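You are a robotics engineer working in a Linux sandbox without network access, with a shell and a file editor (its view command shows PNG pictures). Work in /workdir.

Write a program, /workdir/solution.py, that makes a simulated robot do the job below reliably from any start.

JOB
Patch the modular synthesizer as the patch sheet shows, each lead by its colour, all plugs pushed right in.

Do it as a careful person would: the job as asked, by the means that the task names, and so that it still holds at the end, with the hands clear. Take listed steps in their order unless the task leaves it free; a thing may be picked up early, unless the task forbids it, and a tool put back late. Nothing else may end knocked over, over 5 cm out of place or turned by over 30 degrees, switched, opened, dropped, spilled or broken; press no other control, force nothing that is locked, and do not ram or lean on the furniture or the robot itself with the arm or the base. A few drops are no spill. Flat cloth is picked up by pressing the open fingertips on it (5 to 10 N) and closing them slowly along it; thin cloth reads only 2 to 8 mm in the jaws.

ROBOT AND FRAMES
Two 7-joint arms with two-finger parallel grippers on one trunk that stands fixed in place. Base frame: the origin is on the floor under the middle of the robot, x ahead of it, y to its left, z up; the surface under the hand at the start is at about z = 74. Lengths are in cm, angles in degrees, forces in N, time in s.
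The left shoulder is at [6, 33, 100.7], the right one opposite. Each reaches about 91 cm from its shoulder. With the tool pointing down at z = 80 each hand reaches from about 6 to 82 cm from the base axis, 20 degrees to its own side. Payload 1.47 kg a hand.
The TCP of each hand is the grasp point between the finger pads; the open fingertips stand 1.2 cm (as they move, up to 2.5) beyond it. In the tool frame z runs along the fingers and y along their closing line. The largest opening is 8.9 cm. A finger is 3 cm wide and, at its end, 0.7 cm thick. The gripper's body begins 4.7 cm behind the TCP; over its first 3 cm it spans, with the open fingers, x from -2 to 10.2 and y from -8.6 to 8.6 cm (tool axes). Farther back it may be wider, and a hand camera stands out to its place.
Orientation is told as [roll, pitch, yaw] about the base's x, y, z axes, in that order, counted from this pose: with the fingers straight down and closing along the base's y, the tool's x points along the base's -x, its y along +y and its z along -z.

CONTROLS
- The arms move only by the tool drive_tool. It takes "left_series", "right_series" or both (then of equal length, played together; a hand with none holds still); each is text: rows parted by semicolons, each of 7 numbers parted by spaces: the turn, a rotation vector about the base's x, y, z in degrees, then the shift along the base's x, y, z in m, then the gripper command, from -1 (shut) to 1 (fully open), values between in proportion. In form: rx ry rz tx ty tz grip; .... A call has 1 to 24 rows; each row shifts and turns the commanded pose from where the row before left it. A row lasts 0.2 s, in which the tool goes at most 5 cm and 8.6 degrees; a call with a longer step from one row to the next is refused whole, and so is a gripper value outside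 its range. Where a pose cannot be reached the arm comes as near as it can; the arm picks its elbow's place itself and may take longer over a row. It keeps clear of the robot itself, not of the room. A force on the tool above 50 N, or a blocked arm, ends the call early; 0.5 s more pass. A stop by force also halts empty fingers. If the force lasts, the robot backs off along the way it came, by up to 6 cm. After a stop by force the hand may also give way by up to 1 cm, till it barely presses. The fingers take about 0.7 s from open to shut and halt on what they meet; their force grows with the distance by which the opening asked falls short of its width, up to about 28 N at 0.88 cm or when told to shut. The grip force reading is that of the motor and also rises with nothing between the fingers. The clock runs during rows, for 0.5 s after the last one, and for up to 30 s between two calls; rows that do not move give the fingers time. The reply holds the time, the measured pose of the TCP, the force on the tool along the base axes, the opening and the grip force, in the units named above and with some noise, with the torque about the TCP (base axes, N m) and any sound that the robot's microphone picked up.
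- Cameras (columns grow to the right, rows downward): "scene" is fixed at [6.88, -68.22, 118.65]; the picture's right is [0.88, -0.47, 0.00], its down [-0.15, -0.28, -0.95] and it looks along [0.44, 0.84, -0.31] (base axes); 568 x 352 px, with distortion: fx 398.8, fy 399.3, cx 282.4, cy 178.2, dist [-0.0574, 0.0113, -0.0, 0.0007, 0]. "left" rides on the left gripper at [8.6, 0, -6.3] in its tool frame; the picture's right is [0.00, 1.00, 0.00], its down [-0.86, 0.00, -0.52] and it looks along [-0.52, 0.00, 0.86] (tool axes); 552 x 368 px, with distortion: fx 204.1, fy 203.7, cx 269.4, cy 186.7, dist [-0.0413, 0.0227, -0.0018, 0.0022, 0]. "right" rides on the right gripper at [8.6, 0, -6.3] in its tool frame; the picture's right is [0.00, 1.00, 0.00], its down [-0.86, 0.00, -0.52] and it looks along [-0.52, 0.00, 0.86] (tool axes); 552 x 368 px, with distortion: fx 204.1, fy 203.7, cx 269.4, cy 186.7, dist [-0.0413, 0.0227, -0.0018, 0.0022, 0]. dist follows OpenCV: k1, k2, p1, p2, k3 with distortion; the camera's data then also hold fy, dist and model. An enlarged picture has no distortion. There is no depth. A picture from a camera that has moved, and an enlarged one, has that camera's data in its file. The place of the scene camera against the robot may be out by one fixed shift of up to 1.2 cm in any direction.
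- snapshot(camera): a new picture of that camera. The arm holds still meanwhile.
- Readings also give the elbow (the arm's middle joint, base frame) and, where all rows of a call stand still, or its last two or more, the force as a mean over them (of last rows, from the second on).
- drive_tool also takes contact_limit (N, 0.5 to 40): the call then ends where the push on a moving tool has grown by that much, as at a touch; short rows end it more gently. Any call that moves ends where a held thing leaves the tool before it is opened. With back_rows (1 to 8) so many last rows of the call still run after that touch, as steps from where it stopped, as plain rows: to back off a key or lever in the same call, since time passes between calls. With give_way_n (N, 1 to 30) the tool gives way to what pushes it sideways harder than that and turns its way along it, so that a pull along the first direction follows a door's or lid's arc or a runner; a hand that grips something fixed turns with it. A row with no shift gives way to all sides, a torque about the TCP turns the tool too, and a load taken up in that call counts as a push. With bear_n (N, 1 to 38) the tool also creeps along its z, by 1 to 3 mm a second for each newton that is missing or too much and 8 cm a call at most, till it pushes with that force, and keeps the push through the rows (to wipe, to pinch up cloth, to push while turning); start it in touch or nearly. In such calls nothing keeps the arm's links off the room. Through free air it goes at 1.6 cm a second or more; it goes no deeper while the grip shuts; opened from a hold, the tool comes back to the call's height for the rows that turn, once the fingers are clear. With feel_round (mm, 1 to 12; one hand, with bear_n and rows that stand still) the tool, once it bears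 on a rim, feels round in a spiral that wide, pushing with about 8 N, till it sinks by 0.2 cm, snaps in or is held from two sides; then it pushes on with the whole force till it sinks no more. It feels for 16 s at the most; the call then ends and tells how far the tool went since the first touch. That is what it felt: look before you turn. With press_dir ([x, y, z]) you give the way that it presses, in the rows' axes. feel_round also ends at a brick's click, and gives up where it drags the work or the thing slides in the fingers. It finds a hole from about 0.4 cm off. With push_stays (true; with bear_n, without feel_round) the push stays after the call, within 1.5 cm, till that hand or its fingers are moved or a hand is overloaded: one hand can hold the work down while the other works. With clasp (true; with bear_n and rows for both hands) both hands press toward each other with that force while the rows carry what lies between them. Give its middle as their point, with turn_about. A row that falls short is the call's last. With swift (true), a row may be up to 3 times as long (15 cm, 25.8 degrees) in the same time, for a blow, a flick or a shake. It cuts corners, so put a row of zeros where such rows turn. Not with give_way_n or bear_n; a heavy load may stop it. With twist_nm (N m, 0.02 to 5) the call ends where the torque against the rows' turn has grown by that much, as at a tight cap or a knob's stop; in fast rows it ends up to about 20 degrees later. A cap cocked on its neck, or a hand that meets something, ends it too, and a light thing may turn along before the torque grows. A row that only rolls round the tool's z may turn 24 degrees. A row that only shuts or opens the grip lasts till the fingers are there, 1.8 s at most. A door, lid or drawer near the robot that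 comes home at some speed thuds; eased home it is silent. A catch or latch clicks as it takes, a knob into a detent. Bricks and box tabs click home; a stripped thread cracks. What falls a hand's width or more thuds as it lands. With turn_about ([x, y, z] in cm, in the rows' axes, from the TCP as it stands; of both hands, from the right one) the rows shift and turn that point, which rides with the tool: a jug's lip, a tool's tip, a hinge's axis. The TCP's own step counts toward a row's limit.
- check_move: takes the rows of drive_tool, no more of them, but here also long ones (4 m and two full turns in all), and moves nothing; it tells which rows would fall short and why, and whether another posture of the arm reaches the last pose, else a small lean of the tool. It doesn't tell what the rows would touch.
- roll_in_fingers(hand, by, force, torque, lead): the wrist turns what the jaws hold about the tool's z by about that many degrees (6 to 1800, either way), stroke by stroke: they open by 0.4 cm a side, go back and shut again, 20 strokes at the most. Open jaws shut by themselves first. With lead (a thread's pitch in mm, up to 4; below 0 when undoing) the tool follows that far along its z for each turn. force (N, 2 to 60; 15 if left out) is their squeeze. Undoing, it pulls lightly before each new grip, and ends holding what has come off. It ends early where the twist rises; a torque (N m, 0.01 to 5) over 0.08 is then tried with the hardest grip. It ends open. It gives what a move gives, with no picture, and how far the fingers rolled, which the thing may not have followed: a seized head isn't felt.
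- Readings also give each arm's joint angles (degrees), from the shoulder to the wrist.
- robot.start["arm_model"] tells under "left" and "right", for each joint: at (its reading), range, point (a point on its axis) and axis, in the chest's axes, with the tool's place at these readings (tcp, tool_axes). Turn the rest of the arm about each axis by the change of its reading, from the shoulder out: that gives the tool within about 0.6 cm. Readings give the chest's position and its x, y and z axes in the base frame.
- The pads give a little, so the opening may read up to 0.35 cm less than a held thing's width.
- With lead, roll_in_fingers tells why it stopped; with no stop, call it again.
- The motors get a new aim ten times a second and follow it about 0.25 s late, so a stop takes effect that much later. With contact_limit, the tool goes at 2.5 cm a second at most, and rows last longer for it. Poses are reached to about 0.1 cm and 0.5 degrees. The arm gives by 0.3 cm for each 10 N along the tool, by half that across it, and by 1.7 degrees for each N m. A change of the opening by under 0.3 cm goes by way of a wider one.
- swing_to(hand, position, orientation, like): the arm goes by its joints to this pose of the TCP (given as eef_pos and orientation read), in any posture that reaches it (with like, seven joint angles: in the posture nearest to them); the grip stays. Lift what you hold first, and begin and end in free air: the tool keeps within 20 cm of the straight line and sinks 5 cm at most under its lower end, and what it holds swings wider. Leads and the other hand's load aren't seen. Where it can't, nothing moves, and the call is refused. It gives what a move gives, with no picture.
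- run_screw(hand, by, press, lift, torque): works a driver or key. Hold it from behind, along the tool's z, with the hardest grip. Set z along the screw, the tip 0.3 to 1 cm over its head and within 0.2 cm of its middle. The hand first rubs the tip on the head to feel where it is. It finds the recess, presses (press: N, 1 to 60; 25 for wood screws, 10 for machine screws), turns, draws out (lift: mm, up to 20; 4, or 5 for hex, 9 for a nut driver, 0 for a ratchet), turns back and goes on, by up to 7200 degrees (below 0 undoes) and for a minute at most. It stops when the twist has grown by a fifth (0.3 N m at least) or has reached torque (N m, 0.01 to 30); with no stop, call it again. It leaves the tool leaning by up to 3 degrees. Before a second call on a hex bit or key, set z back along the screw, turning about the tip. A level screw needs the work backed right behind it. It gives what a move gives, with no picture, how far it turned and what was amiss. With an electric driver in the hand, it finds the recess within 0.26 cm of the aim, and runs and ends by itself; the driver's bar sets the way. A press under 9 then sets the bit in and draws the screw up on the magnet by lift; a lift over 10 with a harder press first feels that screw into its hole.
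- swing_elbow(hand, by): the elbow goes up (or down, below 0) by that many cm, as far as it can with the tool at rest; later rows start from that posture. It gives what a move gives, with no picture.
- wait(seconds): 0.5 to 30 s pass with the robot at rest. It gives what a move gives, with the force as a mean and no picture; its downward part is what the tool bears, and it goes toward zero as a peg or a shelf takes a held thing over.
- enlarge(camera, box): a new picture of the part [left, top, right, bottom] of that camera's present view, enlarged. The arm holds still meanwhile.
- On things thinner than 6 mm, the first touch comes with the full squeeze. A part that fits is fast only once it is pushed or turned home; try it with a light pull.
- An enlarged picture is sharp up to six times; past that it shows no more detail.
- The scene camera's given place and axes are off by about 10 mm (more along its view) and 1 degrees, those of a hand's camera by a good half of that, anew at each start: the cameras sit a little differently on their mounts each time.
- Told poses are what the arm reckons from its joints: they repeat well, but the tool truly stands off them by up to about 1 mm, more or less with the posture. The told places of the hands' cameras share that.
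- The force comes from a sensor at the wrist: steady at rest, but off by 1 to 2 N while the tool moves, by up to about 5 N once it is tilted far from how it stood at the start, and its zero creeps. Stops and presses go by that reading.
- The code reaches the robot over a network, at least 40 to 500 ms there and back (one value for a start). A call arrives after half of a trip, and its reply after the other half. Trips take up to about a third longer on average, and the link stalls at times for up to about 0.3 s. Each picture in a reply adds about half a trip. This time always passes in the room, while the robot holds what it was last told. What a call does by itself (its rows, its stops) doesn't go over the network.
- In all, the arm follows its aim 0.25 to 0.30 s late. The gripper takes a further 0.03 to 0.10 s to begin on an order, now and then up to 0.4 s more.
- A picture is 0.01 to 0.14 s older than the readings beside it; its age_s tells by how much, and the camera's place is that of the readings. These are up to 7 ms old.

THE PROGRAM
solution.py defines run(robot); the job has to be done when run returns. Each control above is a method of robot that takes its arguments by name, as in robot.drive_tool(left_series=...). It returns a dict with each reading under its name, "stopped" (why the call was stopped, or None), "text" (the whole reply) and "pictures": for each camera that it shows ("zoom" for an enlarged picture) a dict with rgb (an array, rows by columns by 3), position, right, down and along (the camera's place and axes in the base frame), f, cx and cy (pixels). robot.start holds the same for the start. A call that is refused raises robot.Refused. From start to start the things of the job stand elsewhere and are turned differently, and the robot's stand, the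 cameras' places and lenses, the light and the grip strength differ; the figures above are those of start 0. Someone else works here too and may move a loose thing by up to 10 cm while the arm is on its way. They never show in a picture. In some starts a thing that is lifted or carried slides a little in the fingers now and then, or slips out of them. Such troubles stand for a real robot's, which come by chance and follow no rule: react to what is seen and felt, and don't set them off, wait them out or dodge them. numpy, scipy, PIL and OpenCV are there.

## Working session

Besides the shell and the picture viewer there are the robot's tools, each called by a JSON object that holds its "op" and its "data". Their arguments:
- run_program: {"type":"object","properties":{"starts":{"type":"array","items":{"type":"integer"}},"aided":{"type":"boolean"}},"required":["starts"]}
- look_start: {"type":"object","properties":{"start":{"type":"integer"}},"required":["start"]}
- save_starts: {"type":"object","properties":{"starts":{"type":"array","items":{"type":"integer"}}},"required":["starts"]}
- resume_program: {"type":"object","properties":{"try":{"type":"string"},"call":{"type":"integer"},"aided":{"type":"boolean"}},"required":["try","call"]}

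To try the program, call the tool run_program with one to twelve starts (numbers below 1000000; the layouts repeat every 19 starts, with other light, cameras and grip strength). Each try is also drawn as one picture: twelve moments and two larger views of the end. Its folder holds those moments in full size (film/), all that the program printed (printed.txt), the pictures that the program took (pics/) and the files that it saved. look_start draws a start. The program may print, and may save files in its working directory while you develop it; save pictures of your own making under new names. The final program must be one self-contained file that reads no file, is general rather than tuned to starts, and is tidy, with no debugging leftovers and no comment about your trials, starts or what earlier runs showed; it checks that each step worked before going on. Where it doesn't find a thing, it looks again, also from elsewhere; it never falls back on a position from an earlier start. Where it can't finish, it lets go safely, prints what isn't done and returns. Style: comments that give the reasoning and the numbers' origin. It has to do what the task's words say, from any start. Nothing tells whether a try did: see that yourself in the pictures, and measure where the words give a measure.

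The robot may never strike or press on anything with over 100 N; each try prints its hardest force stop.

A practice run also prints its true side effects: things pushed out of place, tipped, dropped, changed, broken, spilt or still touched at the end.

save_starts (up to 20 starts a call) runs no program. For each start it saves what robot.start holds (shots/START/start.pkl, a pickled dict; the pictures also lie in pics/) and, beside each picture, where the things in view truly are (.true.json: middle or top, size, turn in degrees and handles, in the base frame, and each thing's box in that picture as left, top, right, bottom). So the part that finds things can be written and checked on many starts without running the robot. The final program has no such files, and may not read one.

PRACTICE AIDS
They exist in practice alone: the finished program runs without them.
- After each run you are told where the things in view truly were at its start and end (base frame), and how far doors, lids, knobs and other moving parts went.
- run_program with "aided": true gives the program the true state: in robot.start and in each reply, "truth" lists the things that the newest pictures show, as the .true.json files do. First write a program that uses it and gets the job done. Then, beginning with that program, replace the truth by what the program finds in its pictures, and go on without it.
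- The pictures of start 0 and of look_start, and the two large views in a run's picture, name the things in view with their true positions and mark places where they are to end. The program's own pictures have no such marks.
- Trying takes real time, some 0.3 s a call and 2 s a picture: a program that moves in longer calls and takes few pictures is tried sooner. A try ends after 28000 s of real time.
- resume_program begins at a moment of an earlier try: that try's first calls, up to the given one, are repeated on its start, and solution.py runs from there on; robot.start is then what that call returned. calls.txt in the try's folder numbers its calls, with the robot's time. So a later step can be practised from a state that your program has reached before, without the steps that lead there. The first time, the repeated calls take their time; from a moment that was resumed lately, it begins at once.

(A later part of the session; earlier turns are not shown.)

{"op": "run_program", "data": {"starts": [301,304,305,309,310,313,314,315,317,319,321,322]}}

```text
start 301: the program ran to its end; ended at 730 s after 456 calls; force stops 0; side effects: none; picture: runs/040_start301/film.png
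truly, at the start (base frame, cm): yellow synth lead middle [33.0, 29.1, 74.3]; yellow mini plug middle [41.7, 29.7, 74.5], turned -102.0 degrees; yellow mini plug middle [41.9, 25.1, 74.5], turned -102.0 degrees; red synth lead middle [31.9, 11.0, 74.3]; red mini plug middle [41.7, 10.4, 74.5], turned -106.0 degrees; red mini plug middle [39.4, 6.5, 74.5], turned -106.0 degrees; blue synth lead middle [31.9, -2.9, 74.3]; blue mini plug middle [40.5, -3.8, 74.5], turned -111.0 degrees; blue mini plug middle [40.1, -8.3, 74.5], turned -111.0 degrees; green synth lead middle [35.5, -25.5, 74.3]; green mini plug middle [45.1, -27.3, 74.5], turned -113.0 degrees; green mini plug middle [42.3, -30.9, 74.5], turned -113.0 degrees; lfo rate knob middle [56.6, 11.0, 85.9], turned to -40.0 degrees (shut -140.0, open 140.0); oscillator tune knob middle [56.7, 5.0, 85.9], turned to 25.0 degrees (shut -140.0, open 140.0); amplifier gain knob middle [56.7, -15.4, 85.9], turned to -40.0 degrees (shut -140.0, open 140.0); envelope decay knob middle [56.7, -10.0, 85.9], turned to 70.0 degrees (shut -140.0, open 140.0)
truly, at the end (base frame, cm): yellow synth lead middle [47.8, 2.6, 79.3]; yellow mini plug middle [53.8, -2.5, 80.6], turned -83.0 degrees; yellow mini plug middle [53.7, 9.5, 80.6], turned -91.0 degrees; red synth lead middle [45.5, 0.9, 80.7]; red mini plug middle [53.8, 3.5, 80.6], turned -73.0 degrees; red mini plug middle [53.8, 0.5, 80.6], turned -89.0 degrees; blue synth lead middle [45.5, -10.1, 80.4]; blue mini plug middle [53.8, -5.5, 80.6], turned -72.0 degrees; blue mini plug middle [53.8, -14.5, 80.6], turned -91.0 degrees; green synth lead middle [46.3, -12.9, 81.3]; green mini plug middle [53.9, -17.5, 80.6], turned -90.0 degrees; green mini plug middle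 [53.8, -11.5, 80.6], turned -112.0 degrees; amplifier offset knob middle [56.8, -19.6, 85.9], turned to 25.0 degrees (shut -140.0, open 140.0); amplifier gain knob middle [56.8, -15.4, 85.9], turned to -40.0 degrees (shut -140.0, open 140.0); lfo rate knob middle [56.7, 11.0, 85.9], turned to -40.0 degrees (shut -140.0, open 140.0); envelope decay knob middle [56.7, -10.0, 85.9], turned to 70.0 degrees (shut -140.0, open 140.0)
truly, parts that move: lfo rate knob turns from -140 (shut) to 140 (open) degrees: -40 at the start, -40 to -40 on the way, -40 at the end; oscillator tune knob turns from -140 (shut) to 140 (open) degrees: 25 at the start, 25 to 25 on the way, 25 at the end; amplifier gain knob turns from -140 (shut) to 140 (open) degrees: -40 at the start, -40 to -40 on the way, -40 at the end; envelope decay knob turns from -140 (shut) to 140 (open) degrees: 70 at the start, 70 to 70 on the way, 70 at the end; amplifier offset knob turns from -140 (shut) to 140 (open) degrees: 25 at the start, 25 to 25 on the way, 25 at the end; filter resonance knob turns from -140 (shut) to 140 (open) degrees: 25 at the start, 25 to 25 on the way, 25 at the end; filter frequency knob turns from -140 (shut) to 140 (open) degrees: -40 at the start, -40 to -40 on the way, -40 at the end
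All plugs are right in.

start 304: the program ran to its end; ended at 717 s after 429 calls; force stops 0; side effects: none; picture: runs/040_start304/film.png
truly, at the start (base frame, cm): yellow synth lead middle [41.3, 40.5, 74.3]; yellow mini plug middle [48.0, 46.1, 74.5], turned -66.0 degrees; yellow mini plug middle [50.9, 42.5, 74.5], turned -66.0 degrees; red synth lead middle [32.0, 13.6, 74.3]; red mini plug middle [41.1, 17.2, 74.5], turned -81.0 degrees; red mini plug middle [40.6, 12.7, 74.5], turned -81.0 degrees; blue synth lead middle [30.7, 1.6, 74.3]; blue mini plug middle [39.2, 3.2, 74.5], turned -94.0 degrees; blue mini plug middle [40.1, -1.2, 74.5], turned -94.0 degrees; green synth lead middle [42.2, -18.5, 74.3]; green mini plug middle [51.9, -19.5, 74.5], turned -109.0 degrees; green mini plug middle [49.4, -23.3, 74.5], turned -109.0 degrees; amplifier offset knob middle [51.7, -1.0, 85.9], turned to 25.0 degrees (shut -140.0, open 140.0); amplifier gain knob middle [51.8, 3.2, 85.9], turned to -40.0 degrees (shut -140.0, open 140.0); envelope decay knob middle [52.0, 8.6, 85.9], turned to 70.0 degrees (shut -140.0, open 140.0); filter resonance knob middle [52.1, 14.0, 85.9], turned to 25.0 degrees (shut -140.0, open 140.0)
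truly, at the end (base frame, cm): yellow synth lead middle [43.6, 21.5, 79.3]; yellow mini plug middle [49.3, 16.2, 80.6], turned -69.0 degrees; yellow mini plug middle [49.7, 28.2, 80.6], turned -91.0 degrees; red synth lead middle [40.9, 21.3, 81.2]; red mini plug middle [49.5, 22.2, 80.6], turned -93.0 degrees; red mini plug middle [49.4, 19.2, 80.6], turned -118.0 degrees; blue synth lead middle [41.0, 9.8, 80.4]; blue mini plug middle [49.2, 13.2, 80.6], turned -93.0 degrees; blue mini plug middle [48.9, 4.2, 80.6], turned -115.0 degrees; green synth lead middle [41.6, 6.1, 80.7]; green mini plug middle [48.8, 1.2, 80.6], turned -95.0 degrees; green mini plug middle [49.0, 7.2, 80.6], turned -104.0 degrees; lfo rate knob middle [52.6, 29.6, 85.9], turned to -40.0 degrees (shut -140.0, open 140.0); oscillator tune knob middle [52.4, 23.6, 85.9], turned to 25.0 degrees (shut -140.0, open 140.0); filter frequency knob middle [52.3, 18.2, 85.9], turned to -40.0 degrees (shut -140.0, open 140.0); filter resonance knob middle [52.1, 14.0, 85.9], turned to 25.0 degrees (shut -140.0, open 140.0)
truly, parts that move: amplifier offset knob turns from -140 (shut) to 140 (open) degrees: 25 at the start, 25 to 25 on the way, 25 at the end; amplifier gain knob turns from -140 (shut) to 140 (open) degrees: -40 at the start, -40 to -40 on the way, -40 at the end; envelope decay knob turns from -140 (shut) to 140 (open) degrees: 70 at the start, 70 to 70 on the way, 70 at the end; filter resonance knob turns from -140 (shut) to 140 (open) degrees: 25 at the start, 25 to 25 on the way, 25 at the end; lfo rate knob turns from -140 (shut) to 140 (open) degrees: -40 at the start, -40 to -40 on the way, -40 at the end; oscillator tune knob turns from -140 (shut) to 140 (open) degrees: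 25 at the start, 25 to 25 on the way, 25 at the end; filter frequency knob turns from -140 (shut) to 140 (open) degrees: -40 at the start, -40 to -40 on the way, -40 at the end
All plugs are right in.

start 305: the program ran to its end; ended at 1109 s after 623 calls; force stops 0; side effects: none; picture: runs/040_start305/film.png
truly, at the start (base frame, cm): yellow synth lead middle [40.0, 33.4, 74.4]; yellow mini plug middle [46.2, 39.4, 74.5], turned -62.0 degrees; yellow mini plug middle [49.4, 36.2, 74.5], turned -62.0 degrees; red synth lead middle [37.9, 30.6, 74.3]; red mini plug middle [46.5, 26.0, 74.6], turned -128.0 degrees; red mini plug middle [43.5, 24.1, 74.5], turned -126.0 degrees; blue synth lead middle [33.2, -9.4, 74.3]; blue mini plug middle [41.8, -8.1, 74.5], turned -97.0 degrees; blue mini plug middle [42.4, -12.6, 74.5], turned -97.0 degrees; green synth lead middle [27.1, -17.4, 74.3]; green mini plug middle [36.9, -16.9, 74.5], turned -100.0 degrees; green mini plug middle [35.0, -21.1, 74.5], turned -100.0 degrees; envelope decay knob middle [53.0, -5.4, 85.9], turned to 70.0 degrees (shut -140.0, open 140.0); amplifier gain knob middle [53.4, -10.8, 85.9], turned to -40.0 degrees (shut -140.0, open 140.0); filter resonance knob middle [52.6, 0.0, 85.9], turned to 25.0 degrees (shut -140.0, open 140.0); amplifier offset knob middle [53.8, -15.0, 85.9], turned to 25.0 degrees (shut -140.0, open 140.0)
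truly, at the end (base frame, cm): yellow synth lead middle [42.9, 6.9, 79.5]; yellow mini plug middle [49.5, 1.9, 80.6], turned -82.0 degrees; yellow mini plug middle [48.6, 13.8, 80.6], turned -90.0 degrees; red synth lead middle [42.2, 5.8, 79.4]; red mini plug middle [49.3, 4.9, 80.6], turned 66.0 degrees; red mini plug middle [49.1, 7.8, 80.6], turned 100.0 degrees; blue synth lead middle [41.8, -5.5, 80.9]; blue mini plug middle [49.8, -1.1, 80.6], turned -85.0 degrees; blue mini plug middle [50.5, -10.1, 80.6], turned -110.0 degrees; green synth lead middle [41.9, -10.5, 81.5]; green mini plug middle [50.2, -7.1, 80.6], turned -89.0 degrees; green mini plug middle [50.7, -13.1, 80.6], turned -101.0 degrees; lfo rate knob middle [51.4, 15.6, 85.9], turned to -40.0 degrees (shut -140.0, open 140.0); amplifier offset knob middle [53.8, -15.0, 85.9], turned to 25.0 degrees (shut -140.0, open 140.0); oscillator tune knob middle [51.8, 9.6, 85.9], turned to 25.0 degrees (shut -140.0, open 140.0); microphone clip middle [41.5, -38.0, 76.6], turned -90.0 degrees
truly, parts that move: envelope decay knob turns from -140 (shut) to 140 (open) degrees: 70 at the start, 70 to 70 on the way, 70 at the end; amplifier gain knob turns from -140 (shut) to 140 (open) degrees: -40 at the start, -40 to -40 on the way, -40 at the end; filter resonance knob turns from -140 (shut) to 140 (open) degrees: 25 at the start, 25 to 25 on the way, 25 at the end; amplifier offset knob turns from -140 (shut) to 140 (open) degrees: 25 at the start, 25 to 25 on the way, 25 at the end; lfo rate knob turns from -140 (shut) to 140 (open) degrees: -40 at the start, -40 to -40 on the way, -40 at the end; oscillator tune knob turns from -140 (shut) to 140 (open) degrees: 25 at the start, 25 to 25 on the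 way, 25 at the end; filter frequency knob turns from -140 (shut) to 140 (open) degrees: -40 at the start, -40 to -40 on the way, -40 at the end
Setback: the fingers came down on something.
Setback: the fingers came down on something.
Setback: the fingers came down on something.
Setback: the lead is caught on something.
Setback: stopped in row 8 (right hand): the held thing left the tool; the commanded pose is now the measured one.
All plugs are right in.

start 309: the program ran to its end; ended at 861 s after 541 calls; force stops 0; side effects: none; picture: runs/040_start309/film.png
truly, at the start (base frame, cm): yellow synth lead middle [42.5, 28.6, 74.3]; yellow mini plug middle [51.1, 27.2, 74.5], turned -115.0 degrees; yellow mini plug middle [50.3, 22.7, 74.5], turned -115.0 degrees; red synth lead middle [39.1, 1.2, 74.3]; red mini plug middle [47.9, 5.5, 74.5], turned -76.0 degrees; red mini plug middle [47.8, 1.0, 74.5], turned -76.0 degrees; blue synth lead middle [36.4, -6.8, 74.3]; blue mini plug middle [45.0, -6.4, 74.5], turned -102.0 degrees; blue mini plug middle [45.3, -10.9, 74.5], turned -102.0 degrees; green synth lead middle [42.1, -32.8, 74.3]; green mini plug middle [51.8, -32.9, 74.5], turned -103.0 degrees; green mini plug middle [49.7, -36.9, 74.5], turned -103.0 degrees; lfo rate knob middle [58.6, 12.0, 85.9], turned to -40.0 degrees (shut -140.0, open 140.0); oscillator tune knob middle [58.5, 6.0, 85.9], turned to 25.0 degrees (shut -140.0, open 140.0); filter frequency knob middle [58.4, 0.6, 85.9], turned to -40.0 degrees (shut -140.0, open 140.0); filter resonance knob middle [58.3, -3.6, 85.9], turned to 25.0 degrees (shut -140.0, open 140.0)
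truly, at the end (base frame, cm): yellow synth lead middle [52.4, 4.0, 79.2]; yellow mini plug middle [55.7, 10.6, 80.6], turned -91.0 degrees; yellow mini plug middle [55.4, -1.4, 80.6], turned -144.0 degrees; red synth lead middle [48.0, 2.2, 79.1]; red mini plug middle [55.6, 4.6, 80.6], turned -77.0 degrees; red mini plug middle [55.5, 1.6, 80.6], turned -94.0 degrees; blue synth lead middle [47.0, -7.7, 80.9]; blue mini plug middle [55.3, -4.4, 80.6], turned -98.0 degrees; blue mini plug middle [55.1, -13.4, 80.6], turned -108.0 degrees; green synth lead middle [47.6, -11.7, 81.0]; green mini plug middle [55.1, -16.4, 80.6], turned -91.0 degrees; green mini plug middle [55.2, -10.4, 80.6], turned -110.0 degrees; amplifier offset knob middle [57.9, -18.6, 85.9], turned to 25.0 degrees (shut -140.0, open 140.0); amplifier gain knob middle [58.0, -14.4, 85.9], turned to -40.0 degrees (shut -140.0, open 140.0); lfo rate knob middle [58.6, 12.0, 85.9], turned to -40.0 degrees (shut -140.0, open 140.0)
truly, parts that move: lfo rate knob turns from -140 (shut) to 140 (open) degrees: -40 at the start, -40 to -40 on the way, -40 at the end; oscillator tune knob turns from -140 (shut) to 140 (open) degrees: 25 at the start, 25 to 25 on the way, 25 at the end; filter frequency knob turns from -140 (shut) to 140 (open) degrees: -40 at the start, -40 to -40 on the way, -40 at the end; filter resonance knob turns from -140 (shut) to 140 (open) degrees: 25 at the start, 25 to 25 on the way, 25 at the end; amplifier offset knob turns from -140 (shut) to 140 (open) degrees: 25 at the start, 25 to 25 on the way, 25 at the end; amplifier gain knob turns from -140 (shut) to 140 (open) degrees: -40 at the start, -40 to -40 on the way, -40 at the end; envelope decay knob turns from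 -140 (shut) to 140 (open) degrees: 70 at the start, 70 to 70 on the way, 70 at the end
Setback: no posture of the arm is clear.
Setback: the fingers missed the red lead.
All plugs are right in.

start 310: the program ran to its end; ended at 1286 s after 737 calls; force stops 0; side effects: none; picture: runs/040_start310/film.png
truly, at the start (base frame, cm): yellow synth lead middle [44.8, 39.6, 74.3]; yellow mini plug middle [53.1, 37.0, 74.5], turned -123.0 degrees; yellow mini plug middle [51.7, 32.6, 74.5], turned -123.0 degrees; red synth lead middle [36.3, 18.4, 74.3]; red mini plug middle [46.0, 16.8, 74.5], turned -112.0 degrees; red mini plug middle [43.2, 13.2, 74.5], turned -112.0 degrees; blue synth lead middle [35.0, -16.3, 74.3]; blue mini plug middle [43.3, -13.9, 74.5], turned -90.0 degrees; blue mini plug middle [44.5, -18.3, 74.5], turned -90.0 degrees; green synth lead middle [46.6, -25.8, 74.3]; green mini plug middle [56.3, -26.8, 74.5], turned -108.0 degrees; green mini plug middle [53.8, -30.6, 74.5], turned -108.0 degrees; amplifier offset knob middle [55.3, -17.6, 85.9], turned to 25.0 degrees (shut -140.0, open 140.0); amplifier gain knob middle [55.4, -13.4, 85.9], turned to -40.0 degrees (shut -140.0, open 140.0); envelope decay knob middle [55.4, -8.0, 85.9], turned to 70.0 degrees (shut -140.0, open 140.0); filter resonance knob middle [55.5, -2.6, 85.9], turned to 25.0 degrees (shut -140.0, open 140.0)
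truly, at the end (base frame, cm): yellow synth lead middle [47.6, 4.7, 78.5]; yellow mini plug middle [52.7, -0.5, 80.6], turned -77.0 degrees; yellow mini plug middle [52.8, 11.5, 80.6], turned -90.0 degrees; red synth lead middle [45.0, 2.9, 80.0]; red mini plug middle [52.7, 2.5, 80.6], turned -67.0 degrees; red mini plug middle [52.7, 5.5, 80.6], turned -87.0 degrees; blue synth lead middle [45.4, -7.4, 78.3]; blue mini plug middle [52.6, -3.5, 80.6], turned -91.0 degrees; blue mini plug middle [52.5, -12.5, 80.6], turned -108.0 degrees; green synth lead middle [46.5, -9.0, 80.7]; green mini plug middle [52.5, -15.5, 80.6], turned -90.0 degrees; green mini plug middle [52.5, -9.5, 80.6], turned -169.0 degrees; amplifier offset knob middle [55.3, -17.6, 85.9], turned to 25.0 degrees (shut -140.0, open 140.0); amplifier gain knob middle [55.4, -13.4, 85.9], turned to -40.0 degrees (shut -140.0, open 140.0); lfo rate knob middle [55.7, 13.0, 85.9], turned to -40.0 degrees (shut -140.0, open 140.0); envelope decay knob middle [55.5, -8.0, 85.9], turned to 70.0 degrees (shut -140.0, open 140.0)
truly, parts that move: amplifier offset knob turns from -140 (shut) to 140 (open) degrees: 25 at the start, 25 to 25 on the way, 25 at the end; amplifier gain knob turns from -140 (shut) to 140 (open) degrees: -40 at the start, -40 to -40 on the way, -40 at the end; envelope decay knob turns from -140 (shut) to 140 (open) degrees: 70 at the start, 70 to 70 on the way, 70 at the end; filter resonance knob turns from -140 (shut) to 140 (open) degrees: 25 at the start, 25 to 25 on the way, 25 at the end; lfo rate knob turns from -140 (shut) to 140 (open) degrees: -40 at the start, -40 to -40 on the way, -40 at the end; filter frequency knob turns from -140 (shut) to 140 (open) degrees: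 -40 at the start, -40 to -40 on the way, -40 at the end; oscillator tune knob turns from -140 (shut) to 140 (open) degrees: 25 at the start, 25 to 25 on the way, 25 at the end
Setback: the fingers missed the green lead.
Setback: the fingers missed the green lead.
Setback: the lead is caught on something.
Setback: the fingers came down on something.
Setback: the fingers missed the green lead.
All plugs are right in.

start 313: the program ran to its end; ended at 679 s after 432 calls; force stops 0; side effects: none; picture: runs/040_start313/film.png
truly, at the start (base frame, cm): yellow synth lead middle [33.4, 32.6, 74.3]; yellow mini plug middle [39.2, 39.0, 74.5], turned -58.0 degrees; yellow mini plug middle [42.6, 36.0, 74.5], turned -58.0 degrees; red synth lead middle [33.9, 26.0, 74.3]; red mini plug middle [42.5, 30.6, 74.5], turned -75.0 degrees; red mini plug middle [42.6, 26.0, 74.5], turned -75.0 degrees; blue synth lead middle [27.5, 3.6, 74.2]; blue mini plug middle [36.2, 3.7, 74.5], turned -105.0 degrees; blue mini plug middle [36.3, -0.9, 74.5], turned -105.0 degrees; green synth lead middle [30.5, -13.0, 74.3]; green mini plug middle [40.2, -13.0, 74.5], turned -102.0 degrees; green mini plug middle [38.2, -17.0, 74.5], turned -102.0 degrees; amplifier offset knob middle [55.4, -4.9, 85.9], turned to 25.0 degrees (shut -140.0, open 140.0); amplifier gain knob middle [55.2, -0.7, 85.9], turned to -40.0 degrees (shut -140.0, open 140.0); envelope decay knob middle [54.9, 4.7, 85.9], turned to 70.0 degrees (shut -140.0, open 140.0); filter resonance knob middle [54.7, 10.1, 85.9], turned to 25.0 degrees (shut -140.0, open 140.0)
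truly, at the end (base frame, cm): yellow synth lead middle [45.7, 16.9, 79.2]; yellow mini plug middle [51.7, 12.1, 80.6], turned -72.0 degrees; yellow mini plug middle [51.1, 24.0, 80.6], turned -88.0 degrees; red synth lead middle [43.8, 15.3, 80.1]; red mini plug middle [51.6, 15.1, 80.6], turned -63.0 degrees; red mini plug middle [51.4, 18.1, 80.6], turned -87.0 degrees; blue synth lead middle [43.8, 5.2, 80.8]; blue mini plug middle [51.8, 9.1, 80.6], turned -89.0 degrees; blue mini plug middle [52.2, 0.1, 80.6], turned -104.0 degrees; green synth lead middle [45.0, 2.1, 81.1]; green mini plug middle [52.4, -2.9, 80.6], turned -93.0 degrees; green mini plug middle [52.1, 3.1, 80.6], turned -117.0 degrees; lfo rate knob middle [54.0, 25.7, 85.9], turned to -40.0 degrees (shut -140.0, open 140.0); oscillator tune knob middle [54.2, 19.7, 85.9], turned to 25.0 degrees (shut -140.0, open 140.0); filter frequency knob middle [54.5, 14.3, 85.9], turned to -40.0 degrees (shut -140.0, open 140.0); microphone clip middle [46.5, -33.0, 76.6], turned -90.0 degrees
truly, parts that move: amplifier offset knob turns from -140 (shut) to 140 (open) degrees: 25 at the start, 25 to 25 on the way, 25 at the end; amplifier gain knob turns from -140 (shut) to 140 (open) degrees: -40 at the start, -40 to -40 on the way, -40 at the end; envelope decay knob turns from -140 (shut) to 140 (open) degrees: 70 at the start, 70 to 70 on the way, 70 at the end; filter resonance knob turns from -140 (shut) to 140 (open) degrees: 25 at the start, 25 to 25 on the way, 25 at the end; lfo rate knob turns from -140 (shut) to 140 (open) degrees: -40 at the start, -40 to -40 on the way, -40 at the end; oscillator tune knob turns from -140 (shut) to 140 (open) degrees: 25 at the start, 25 to 25 on the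 way, 25 at the end; filter frequency knob turns from -140 (shut) to 140 (open) degrees: -40 at the start, -40 to -40 on the way, -40 at the end
All plugs are right in.

start 314: the program ran to its end; ended at 887 s after 529 calls; force stops 0; side effects: none; picture: runs/040_start314/film.png
truly, at the start (base frame, cm): yellow synth lead middle [37.3, 28.0, 74.3]; yellow mini plug middle [45.6, 30.6, 74.5], turned -88.0 degrees; yellow mini plug middle [47.0, 26.2, 74.5], turned -88.0 degrees; red synth lead middle [41.0, 7.1, 74.3]; red mini plug middle [50.2, 10.6, 74.5], turned -82.0 degrees; red mini plug middle [49.7, 6.1, 74.5], turned -82.0 degrees; blue synth lead middle [39.1, -1.4, 74.3]; blue mini plug middle [47.1, 1.8, 74.5], turned -84.0 degrees; blue mini plug middle [48.8, -2.4, 74.5], turned -84.0 degrees; green synth lead middle [42.7, -18.7, 74.3]; green mini plug middle [51.1, -13.6, 74.5], turned -71.0 degrees; green mini plug middle [51.4, -18.1, 74.5], turned -71.0 degrees; amplifier offset knob middle [61.3, -12.4, 85.9], turned to 25.0 degrees (shut -140.0, open 140.0); amplifier gain knob middle [61.5, -8.2, 85.9], turned to -40.0 degrees (shut -140.0, open 140.0); envelope decay knob middle [61.7, -2.8, 85.9], turned to 70.0 degrees (shut -140.0, open 140.0); filter resonance knob middle [61.9, 2.6, 85.9], turned to 25.0 degrees (shut -140.0, open 140.0)
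truly, at the end (base frame, cm): yellow synth lead middle [54.7, 9.6, 78.7]; yellow mini plug middle [59.2, 4.8, 80.6], turned -70.0 degrees; yellow mini plug middle [59.7, 16.8, 80.6], turned -88.0 degrees; red synth lead middle [53.8, 7.7, 81.0]; red mini plug middle [59.4, 10.8, 80.6], turned -109.0 degrees; red mini plug middle [59.3, 7.8, 80.6], turned -111.0 degrees; blue synth lead middle [50.4, -2.7, 81.2]; blue mini plug middle [59.0, 1.8, 80.6], turned -67.0 degrees; blue mini plug middle [58.6, -7.2, 80.6], turned -88.0 degrees; green synth lead middle [50.1, -6.7, 81.2]; green mini plug middle [58.8, -4.2, 80.6], turned -92.0 degrees; green mini plug middle [58.5, -10.2, 80.6], turned -109.0 degrees
truly, parts that move: amplifier offset knob turns from -140 (shut) to 140 (open) degrees: 25 at the start, 25 to 25 on the way, 25 at the end; amplifier gain knob turns from -140 (shut) to 140 (open) degrees: -40 at the start, -40 to -40 on the way, -40 at the end; envelope decay knob turns from -140 (shut) to 140 (open) degrees: 70 at the start, 70 to 70 on the way, 70 at the end; filter resonance knob turns from -140 (shut) to 140 (open) degrees: 25 at the start, 25 to 25 on the way, 25 at the end; filter frequency knob turns from -140 (shut) to 140 (open) degrees: -40 at the start, -40 to -40 on the way, -40 at the end; oscillator tune knob turns from -140 (shut) to 140 (open) degrees: 25 at the start, 25 to 25 on the way, 25 at the end; lfo rate knob turns from -140 (shut) to 140 (open) degrees: -40 at the start, -40 to -40 on the way, -40 at the end
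Setback: the fingers missed the red lead.
Setback: the arm fell short.
All plugs are right in.

start 315: the program ran to its end; ended at 1836 s after 968 calls; force stops 0; side effects: none; picture: runs/040_start315/film.png
truly, at the start (base frame, cm): yellow synth lead middle [47.7, 20.3, 74.3]; yellow mini plug middle [53.8, 26.4, 74.5], turned -61.0 degrees; yellow mini plug middle [57.0, 23.1, 74.5], turned -61.0 degrees; red synth lead middle [39.4, 9.9, 74.3]; red mini plug middle [48.8, 7.2, 74.5], turned -119.0 degrees; red mini plug middle [45.7, 3.9, 74.5], turned -119.0 degrees; blue synth lead middle [41.0, -11.3, 74.3]; blue mini plug middle [49.6, -10.9, 74.5], turned -103.0 degrees; blue mini plug middle [49.8, -15.5, 74.5], turned -103.0 degrees; green synth lead middle [52.0, -26.9, 74.3]; green mini plug middle [61.7, -27.0, 74.5], turned -103.0 degrees; green mini plug middle [59.6, -31.0, 74.5], turned -103.0 degrees; lfo rate knob middle [63.0, 13.9, 85.9], turned to -40.0 degrees (shut -140.0, open 140.0); oscillator tune knob middle [62.1, 8.0, 85.9], turned to 25.0 degrees (shut -140.0, open 140.0); amplifier offset knob middle [58.4, -16.3, 85.9], turned to 25.0 degrees (shut -140.0, open 140.0); filter frequency knob middle [61.3, 2.7, 85.9], turned to -40.0 degrees (shut -140.0, open 140.0)
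truly, at the end (base frame, cm): yellow synth lead middle [53.5, 6.6, 79.4]; yellow mini plug middle [58.1, 1.0, 80.6], turned -91.0 degrees; yellow mini plug middle [59.9, 12.9, 80.6], turned -105.0 degrees; red synth lead middle [55.1, 9.7, 79.3]; red mini plug middle [58.6, 4.0, 80.6], turned 89.0 degrees; red mini plug middle [59.0, 7.0, 80.6], turned 75.0 degrees; blue synth lead middle [49.8, -4.0, 80.4]; blue mini plug middle [57.7, -1.9, 80.6], turned -100.0 degrees; blue mini plug middle [56.3, -10.8, 80.6], turned -124.0 degrees; green synth lead middle [50.9, -7.8, 79.5]; green mini plug middle [56.8, -7.9, 80.6], turned -10.0 degrees; green mini plug middle [55.9, -13.8, 80.6], turned -98.0 degrees; amplifier offset knob middle [58.4, -16.3, 85.9], turned to 25.0 degrees (shut -140.0, open 140.0); amplifier gain knob middle [59.1, -12.2, 85.9], turned to -40.0 degrees (shut -140.0, open 140.0)
truly, parts that move: lfo rate knob turns from -140 (shut) to 140 (open) degrees: -40 at the start, -40 to -40 on the way, -40 at the end; oscillator tune knob turns from -140 (shut) to 140 (open) degrees: 25 at the start, 25 to 25 on the way, 25 at the end; amplifier offset knob turns from -140 (shut) to 140 (open) degrees: 25 at the start, 25 to 25 on the way, 25 at the end; filter frequency knob turns from -140 (shut) to 140 (open) degrees: -40 at the start, -40 to -40 on the way, -40 at the end; amplifier gain knob turns from -140 (shut) to 140 (open) degrees: -40 at the start, -40 to -40 on the way, -40 at the end; envelope decay knob turns from -140 (shut) to 140 (open) degrees: 70 at the start, 70 to 70 on the way, 70 at the end; filter resonance knob turns from -140 (shut) to 140 (open) degrees: 25 at the start, 25 to 25 on the way, 25 at the end
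Setback: the fingers came down on something.
Setback: the lead is caught on something.
Setback: stopped in row 3 (right hand): the held thing left the tool; the commanded pose is now the measured one.
All plugs are right in.

start 317: the program ran to its end; ended at 772 s after 442 calls; force stops 0; side effects: none; picture: runs/040_start317/film.png
truly, at the start (base frame, cm): yellow synth lead middle [39.5, 31.6, 74.3]; yellow mini plug middle [47.9, 29.3, 74.5], turned -121.0 degrees; yellow mini plug middle [46.7, 24.9, 74.5], turned -121.0 degrees; red synth lead middle [28.1, -2.1, 74.2]; red mini plug middle [35.8, 4.0, 74.5], turned -64.0 degrees; red mini plug middle [36.6, -0.5, 74.5], turned -64.0 degrees; blue synth lead middle [26.8, -8.8, 74.4]; blue mini plug middle [34.4, -4.8, 74.6], turned -76.0 degrees; blue mini plug middle [36.6, -8.8, 74.5], turned -80.0 degrees; green synth lead middle [38.8, -23.8, 74.3]; green mini plug middle [47.8, -27.5, 74.5], turned -124.0 degrees; green mini plug middle [44.3, -30.4, 74.5], turned -124.0 degrees; oscillator tune knob middle [54.1, 8.6, 85.9], turned to 25.0 degrees (shut -140.0, open 140.0); lfo rate knob middle [54.0, 14.6, 85.9], turned to -40.0 degrees (shut -140.0, open 140.0); filter frequency knob middle [54.2, 3.2, 85.9], turned to -40.0 degrees (shut -140.0, open 140.0); filter resonance knob middle [54.3, -1.0, 85.9], turned to 25.0 degrees (shut -140.0, open 140.0)
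truly, at the end (base frame, cm): yellow synth lead middle [45.1, 6.2, 79.6]; yellow mini plug middle [51.4, 1.1, 80.6], turned -67.0 degrees; yellow mini plug middle [51.1, 13.1, 80.6], turned -89.0 degrees; red synth lead middle [42.8, 6.0, 81.3]; red mini plug middle [51.3, 7.1, 80.6], turned -94.0 degrees; red mini plug middle [51.3, 4.1, 80.6], turned -116.0 degrees; blue synth lead middle [43.3, -6.8, 80.3]; blue mini plug middle [51.4, -1.9, 80.6], turned -65.0 degrees; blue mini plug middle [51.6, -10.9, 80.6], turned -88.0 degrees; green synth lead middle [44.3, -9.0, 81.1]; green mini plug middle [51.6, -13.9, 80.6], turned -94.0 degrees; green mini plug middle [51.5, -7.9, 80.6], turned -114.0 degrees; amplifier offset knob middle [54.6, -16.0, 85.9], turned to 25.0 degrees (shut -140.0, open 140.0); lfo rate knob middle [54.0, 14.6, 85.9], turned to -40.0 degrees (shut -140.0, open 140.0); amplifier gain knob middle [54.5, -11.8, 85.9], turned to -40.0 degrees (shut -140.0, open 140.0); oscillator tune knob middle [54.1, 8.6, 85.9], turned to 25.0 degrees (shut -140.0, open 140.0)
truly, parts that move: oscillator tune knob turns from -140 (shut) to 140 (open) degrees: 25 at the start, 25 to 25 on the way, 25 at the end; lfo rate knob turns from -140 (shut) to 140 (open) degrees: -40 at the start, -40 to -40 on the way, -40 at the end; filter frequency knob turns from -140 (shut) to 140 (open) degrees: -40 at the start, -40 to -40 on the way, -40 at the end; filter resonance knob turns from -140 (shut) to 140 (open) degrees: 25 at the start, 25 to 25 on the way, 25 at the end; amplifier offset knob turns from -140 (shut) to 140 (open) degrees: 25 at the start, 25 to 25 on the way, 25 at the end; amplifier gain knob turns from -140 (shut) to 140 (open) degrees: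 -40 at the start, -40 to -40 on the way, -40 at the end; envelope decay knob turns from -140 (shut) to 140 (open) degrees: 70 at the start, 70 to 70 on the way, 70 at the end
All plugs are right in.

start 319: the program ran to its end; ended at 817 s after 476 calls; force stops 0; side effects: none; picture: runs/040_start319/film.png
truly, at the start (base frame, cm): yellow synth lead middle [39.8, 34.7, 74.3]; yellow mini plug middle [48.5, 35.1, 74.5], turned -103.0 degrees; yellow mini plug middle [48.7, 30.5, 74.5], turned -103.0 degrees; red synth lead middle [38.0, 17.0, 74.3]; red mini plug middle [47.6, 15.1, 74.5], turned -114.0 degrees; red mini plug middle [44.7, 11.5, 74.5], turned -114.0 degrees; blue synth lead middle [35.0, -5.9, 74.3]; blue mini plug middle [43.3, -8.5, 74.5], turned -122.0 degrees; blue mini plug middle [42.0, -12.8, 74.5], turned -122.0 degrees; green synth lead middle [39.7, -31.0, 74.3]; green mini plug middle [46.1, -23.6, 74.5], turned -53.0 degrees; green mini plug middle [47.8, -27.8, 74.5], turned -53.0 degrees; lfo rate knob middle [58.8, 18.5, 85.9], turned to -40.0 degrees (shut -140.0, open 140.0); oscillator tune knob middle [58.8, 12.5, 85.9], turned to 25.0 degrees (shut -140.0, open 140.0); filter frequency knob middle [58.9, 7.1, 85.9], turned to -40.0 degrees (shut -140.0, open 140.0); filter resonance knob middle [59.0, 2.9, 85.9], turned to 25.0 degrees (shut -140.0, open 140.0)
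truly, at the end (base frame, cm): yellow synth lead middle [48.2, 11.2, 80.2]; yellow mini plug middle [55.9, 16.9, 80.6], turned -71.0 degrees; yellow mini plug middle [56.0, 5.0, 80.6], turned -90.0 degrees; red synth lead middle [48.1, 8.5, 80.5]; red mini plug middle [56.0, 8.0, 80.6], turned -76.0 degrees; red mini plug middle [56.0, 10.9, 80.6], turned -88.0 degrees; blue synth lead middle [47.9, -1.8, 80.5]; blue mini plug middle [56.1, 1.9, 80.6], turned -89.0 degrees; blue mini plug middle [56.2, -7.0, 80.6], turned -106.0 degrees; green synth lead middle [48.9, -5.2, 81.0]; green mini plug middle [56.2, -10.0, 80.6], turned -90.0 degrees; green mini plug middle [56.2, -4.0, 80.6], turned -116.0 degrees; lfo rate knob middle [58.8, 18.5, 85.9], turned to -40.0 degrees (shut -140.0, open 140.0); oscillator tune knob middle [58.9, 12.5, 85.9], turned to 25.0 degrees (shut -140.0, open 140.0); amplifier offset knob middle [59.2, -12.1, 85.9], turned to 25.0 degrees (shut -140.0, open 140.0); microphone clip middle [46.5, -43.0, 76.6], turned -90.0 degrees
truly, parts that move: lfo rate knob turns from -140 (shut) to 140 (open) degrees: -40 at the start, -40 to -40 on the way, -40 at the end; oscillator tune knob turns from -140 (shut) to 140 (open) degrees: 25 at the start, 25 to 25 on the way, 25 at the end; filter frequency knob turns from -140 (shut) to 140 (open) degrees: -40 at the start, -40 to -40 on the way, -40 at the end; filter resonance knob turns from -140 (shut) to 140 (open) degrees: 25 at the start, 25 to 25 on the way, 25 at the end; amplifier offset knob turns from -140 (shut) to 140 (open) degrees: 25 at the start, 25 to 25 on the way, 25 at the end; amplifier gain knob turns from -140 (shut) to 140 (open) degrees: -40 at the start, -40 to -40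 on the way, -40 at the end; envelope decay knob turns from -140 (shut) to 140 (open) degrees: 70 at the start, 70 to 70 on the way, 70 at the end
All plugs are right in.

start 321: the program ran to its end; ended at 668 s after 434 calls; force stops 0; side effects: none; picture: runs/040_start321/film.png
truly, at the start (base frame, cm): yellow synth lead middle [43.3, 29.2, 74.3]; yellow mini plug middle [51.8, 27.4, 74.5], turned -117.0 degrees; yellow mini plug middle [50.9, 23.0, 74.5], turned -117.0 degrees; red synth lead middle [24.1, 8.8, 74.2]; red mini plug middle [33.9, 9.4, 74.5], turned -99.0 degrees; red mini plug middle [32.1, 5.3, 74.5], turned -99.0 degrees; blue synth lead middle [29.0, -10.5, 74.3]; blue mini plug middle [37.5, -12.4, 74.5], turned -118.0 degrees; blue mini plug middle [36.5, -16.8, 74.5], turned -118.0 degrees; green synth lead middle [40.7, -32.4, 74.3]; green mini plug middle [50.2, -34.6, 74.5], turned -115.0 degrees; green mini plug middle [47.3, -38.1, 74.5], turned -115.0 degrees; lfo rate knob middle [51.8, 9.1, 85.9], turned to -40.0 degrees (shut -140.0, open 140.0); oscillator tune knob middle [51.4, 3.1, 85.9], turned to 25.0 degrees (shut -140.0, open 140.0); amplifier offset knob middle [49.9, -21.4, 85.9], turned to 25.0 degrees (shut -140.0, open 140.0); filter frequency knob middle [51.1, -2.3, 85.9], turned to -40.0 degrees (shut -140.0, open 140.0)
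truly, at the end (base frame, cm): yellow synth lead middle [42.3, 1.5, 79.5]; yellow mini plug middle [48.1, -4.2, 80.6], turned -85.0 degrees; yellow mini plug middle [48.8, 7.8, 80.6], turned -94.0 degrees; red synth lead middle [40.0, 0.0, 80.5]; red mini plug middle [48.4, 1.8, 80.6], turned -86.0 degrees; red mini plug middle [48.2, -1.2, 80.6], turned -92.0 degrees; blue synth lead middle [39.3, -10.4, 81.0]; blue mini plug middle [47.9, -7.2, 80.6], turned -96.0 degrees; blue mini plug middle [47.3, -16.2, 80.6], turned -103.0 degrees; green synth lead middle [39.9, -14.5, 80.8]; green mini plug middle [47.2, -19.2, 80.6], turned -86.0 degrees; green mini plug middle [47.5, -13.2, 80.6], turned -109.0 degrees; amplifier offset knob middle [49.9, -21.4, 85.9], turned to 25.0 degrees (shut -140.0, open 140.0); amplifier gain knob middle [50.2, -17.2, 85.9], turned to -40.0 degrees (shut -140.0, open 140.0); envelope decay knob middle [50.5, -11.8, 85.9], turned to 70.0 degrees (shut -140.0, open 140.0); lfo rate knob middle [51.8, 9.1, 85.9], turned to -40.0 degrees (shut -140.0, open 140.0)
truly, parts that move: lfo rate knob turns from -140 (shut) to 140 (open) degrees: -40 at the start, -40 to -40 on the way, -40 at the end; oscillator tune knob turns from -140 (shut) to 140 (open) degrees: 25 at the start, 25 to 25 on the way, 25 at the end; amplifier offset knob turns from -140 (shut) to 140 (open) degrees: 25 at the start, 25 to 25 on the way, 25 at the end; filter frequency knob turns from -140 (shut) to 140 (open) degrees: -40 at the start, -40 to -40 on the way, -40 at the end; amplifier gain knob turns from -140 (shut) to 140 (open) degrees: -40 at the start, -40 to -40 on the way, -40 at the end; envelope decay knob turns from -140 (shut) to 140 (open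) degrees: 70 at the start, 70 to 70 on the way, 70 at the end; filter resonance knob turns from -140 (shut) to 140 (open) degrees: 25 at the start, 25 to 25 on the way, 25 at the end
All plugs are right in.

start 322: the program ran to its end; ended at 639 s after 411 calls; force stops 0; side effects: none; picture: runs/040_start322/film.png
truly, at the start (base frame, cm): yellow synth lead middle [37.3, 34.1, 74.3]; yellow mini plug middle [45.7, 31.9, 74.5], turned -120.0 degrees; yellow mini plug middle [44.6, 27.5, 74.5], turned -120.0 degrees; red synth lead middle [32.2, 7.2, 74.2]; red mini plug middle [41.5, 10.3, 74.5], turned -84.0 degrees; red mini plug middle [40.8, 5.8, 74.5], turned -84.0 degrees; blue synth lead middle [38.5, -0.8, 74.3]; blue mini plug middle [47.1, -1.9, 74.5], turned -112.0 degrees; blue mini plug middle [46.5, -6.4, 74.5], turned -112.0 degrees; green synth lead middle [44.4, -28.1, 74.3]; green mini plug middle [53.3, -24.2, 74.5], turned -79.0 degrees; green mini plug middle [53.0, -28.7, 74.5], turned -79.0 degrees; amplifier offset knob middle [63.6, -9.8, 85.9], turned to 25.0 degrees (shut -140.0, open 140.0); amplifier gain knob middle [63.5, -5.6, 85.9], turned to -40.0 degrees (shut -140.0, open 140.0); envelope decay knob middle [63.4, -0.2, 85.9], turned to 70.0 degrees (shut -140.0, open 140.0); filter resonance knob middle [63.3, 5.2, 85.9], turned to 25.0 degrees (shut -140.0, open 140.0)
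truly, at the end (base frame, cm): yellow synth lead middle [56.8, 12.5, 79.3]; yellow mini plug middle [60.2, 19.2, 80.6], turned -89.0 degrees; yellow mini plug middle [60.4, 7.2, 80.6], turned -175.0 degrees; red synth lead middle [51.8, 12.0, 81.2]; red mini plug middle [60.3, 13.2, 80.6], turned -89.0 degrees; red mini plug middle [60.3, 10.2, 80.6], turned -114.0 degrees; blue synth lead middle [52.6, 0.4, 80.0]; blue mini plug middle [60.4, 4.2, 80.6], turned -93.0 degrees; blue mini plug middle [60.6, -4.8, 80.6], turned -107.0 degrees; green synth lead middle [54.5, -2.9, 79.5]; green mini plug middle [60.6, -1.8, 80.6], turned 0.0 degrees; green mini plug middle [60.7, -7.8, 80.6], turned -88.0 degrees
truly, parts that move: amplifier offset knob turns from -140 (shut) to 140 (open) degrees: 25 at the start, 25 to 25 on the way, 25 at the end; amplifier gain knob turns from -140 (shut) to 140 (open) degrees: -40 at the start, -40 to -40 on the way, -40 at the end; envelope decay knob turns from -140 (shut) to 140 (open) degrees: 70 at the start, 70 to 70 on the way, 70 at the end; filter resonance knob turns from -140 (shut) to 140 (open) degrees: 25 at the start, 25 to 25 on the way, 25 at the end; filter frequency knob turns from -140 (shut) to 140 (open) degrees: -40 at the start, -40 to -40 on the way, -40 at the end; oscillator tune knob turns from -140 (shut) to 140 (open) degrees: 25 at the start, 25 to 25 on the way, 25 at the end; lfo rate knob turns from -140 (shut) to 140 (open) degrees: -40 at the start, -40 to -40 on the way, -40 at the end
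All plugs are right in.
```

```bash
cd /workdir && md5sum solution.py && wc solution.py && ls runs | tail -15 && ls runs/040_start315 | head
```

```text
d9a14057f7abb3e1bfff94716311336e  solution.py
 1693 11292 89233 solution.py
039_start264
039_start265
039_start266
040_start301
040_start304
040_start305
040_start309
040_start310
040_start313
040_start314
040_start315
040_start317
040_start319
040_start321
040_start322
calls.txt
film
film.png
pics
printed.txt
solution.py
```

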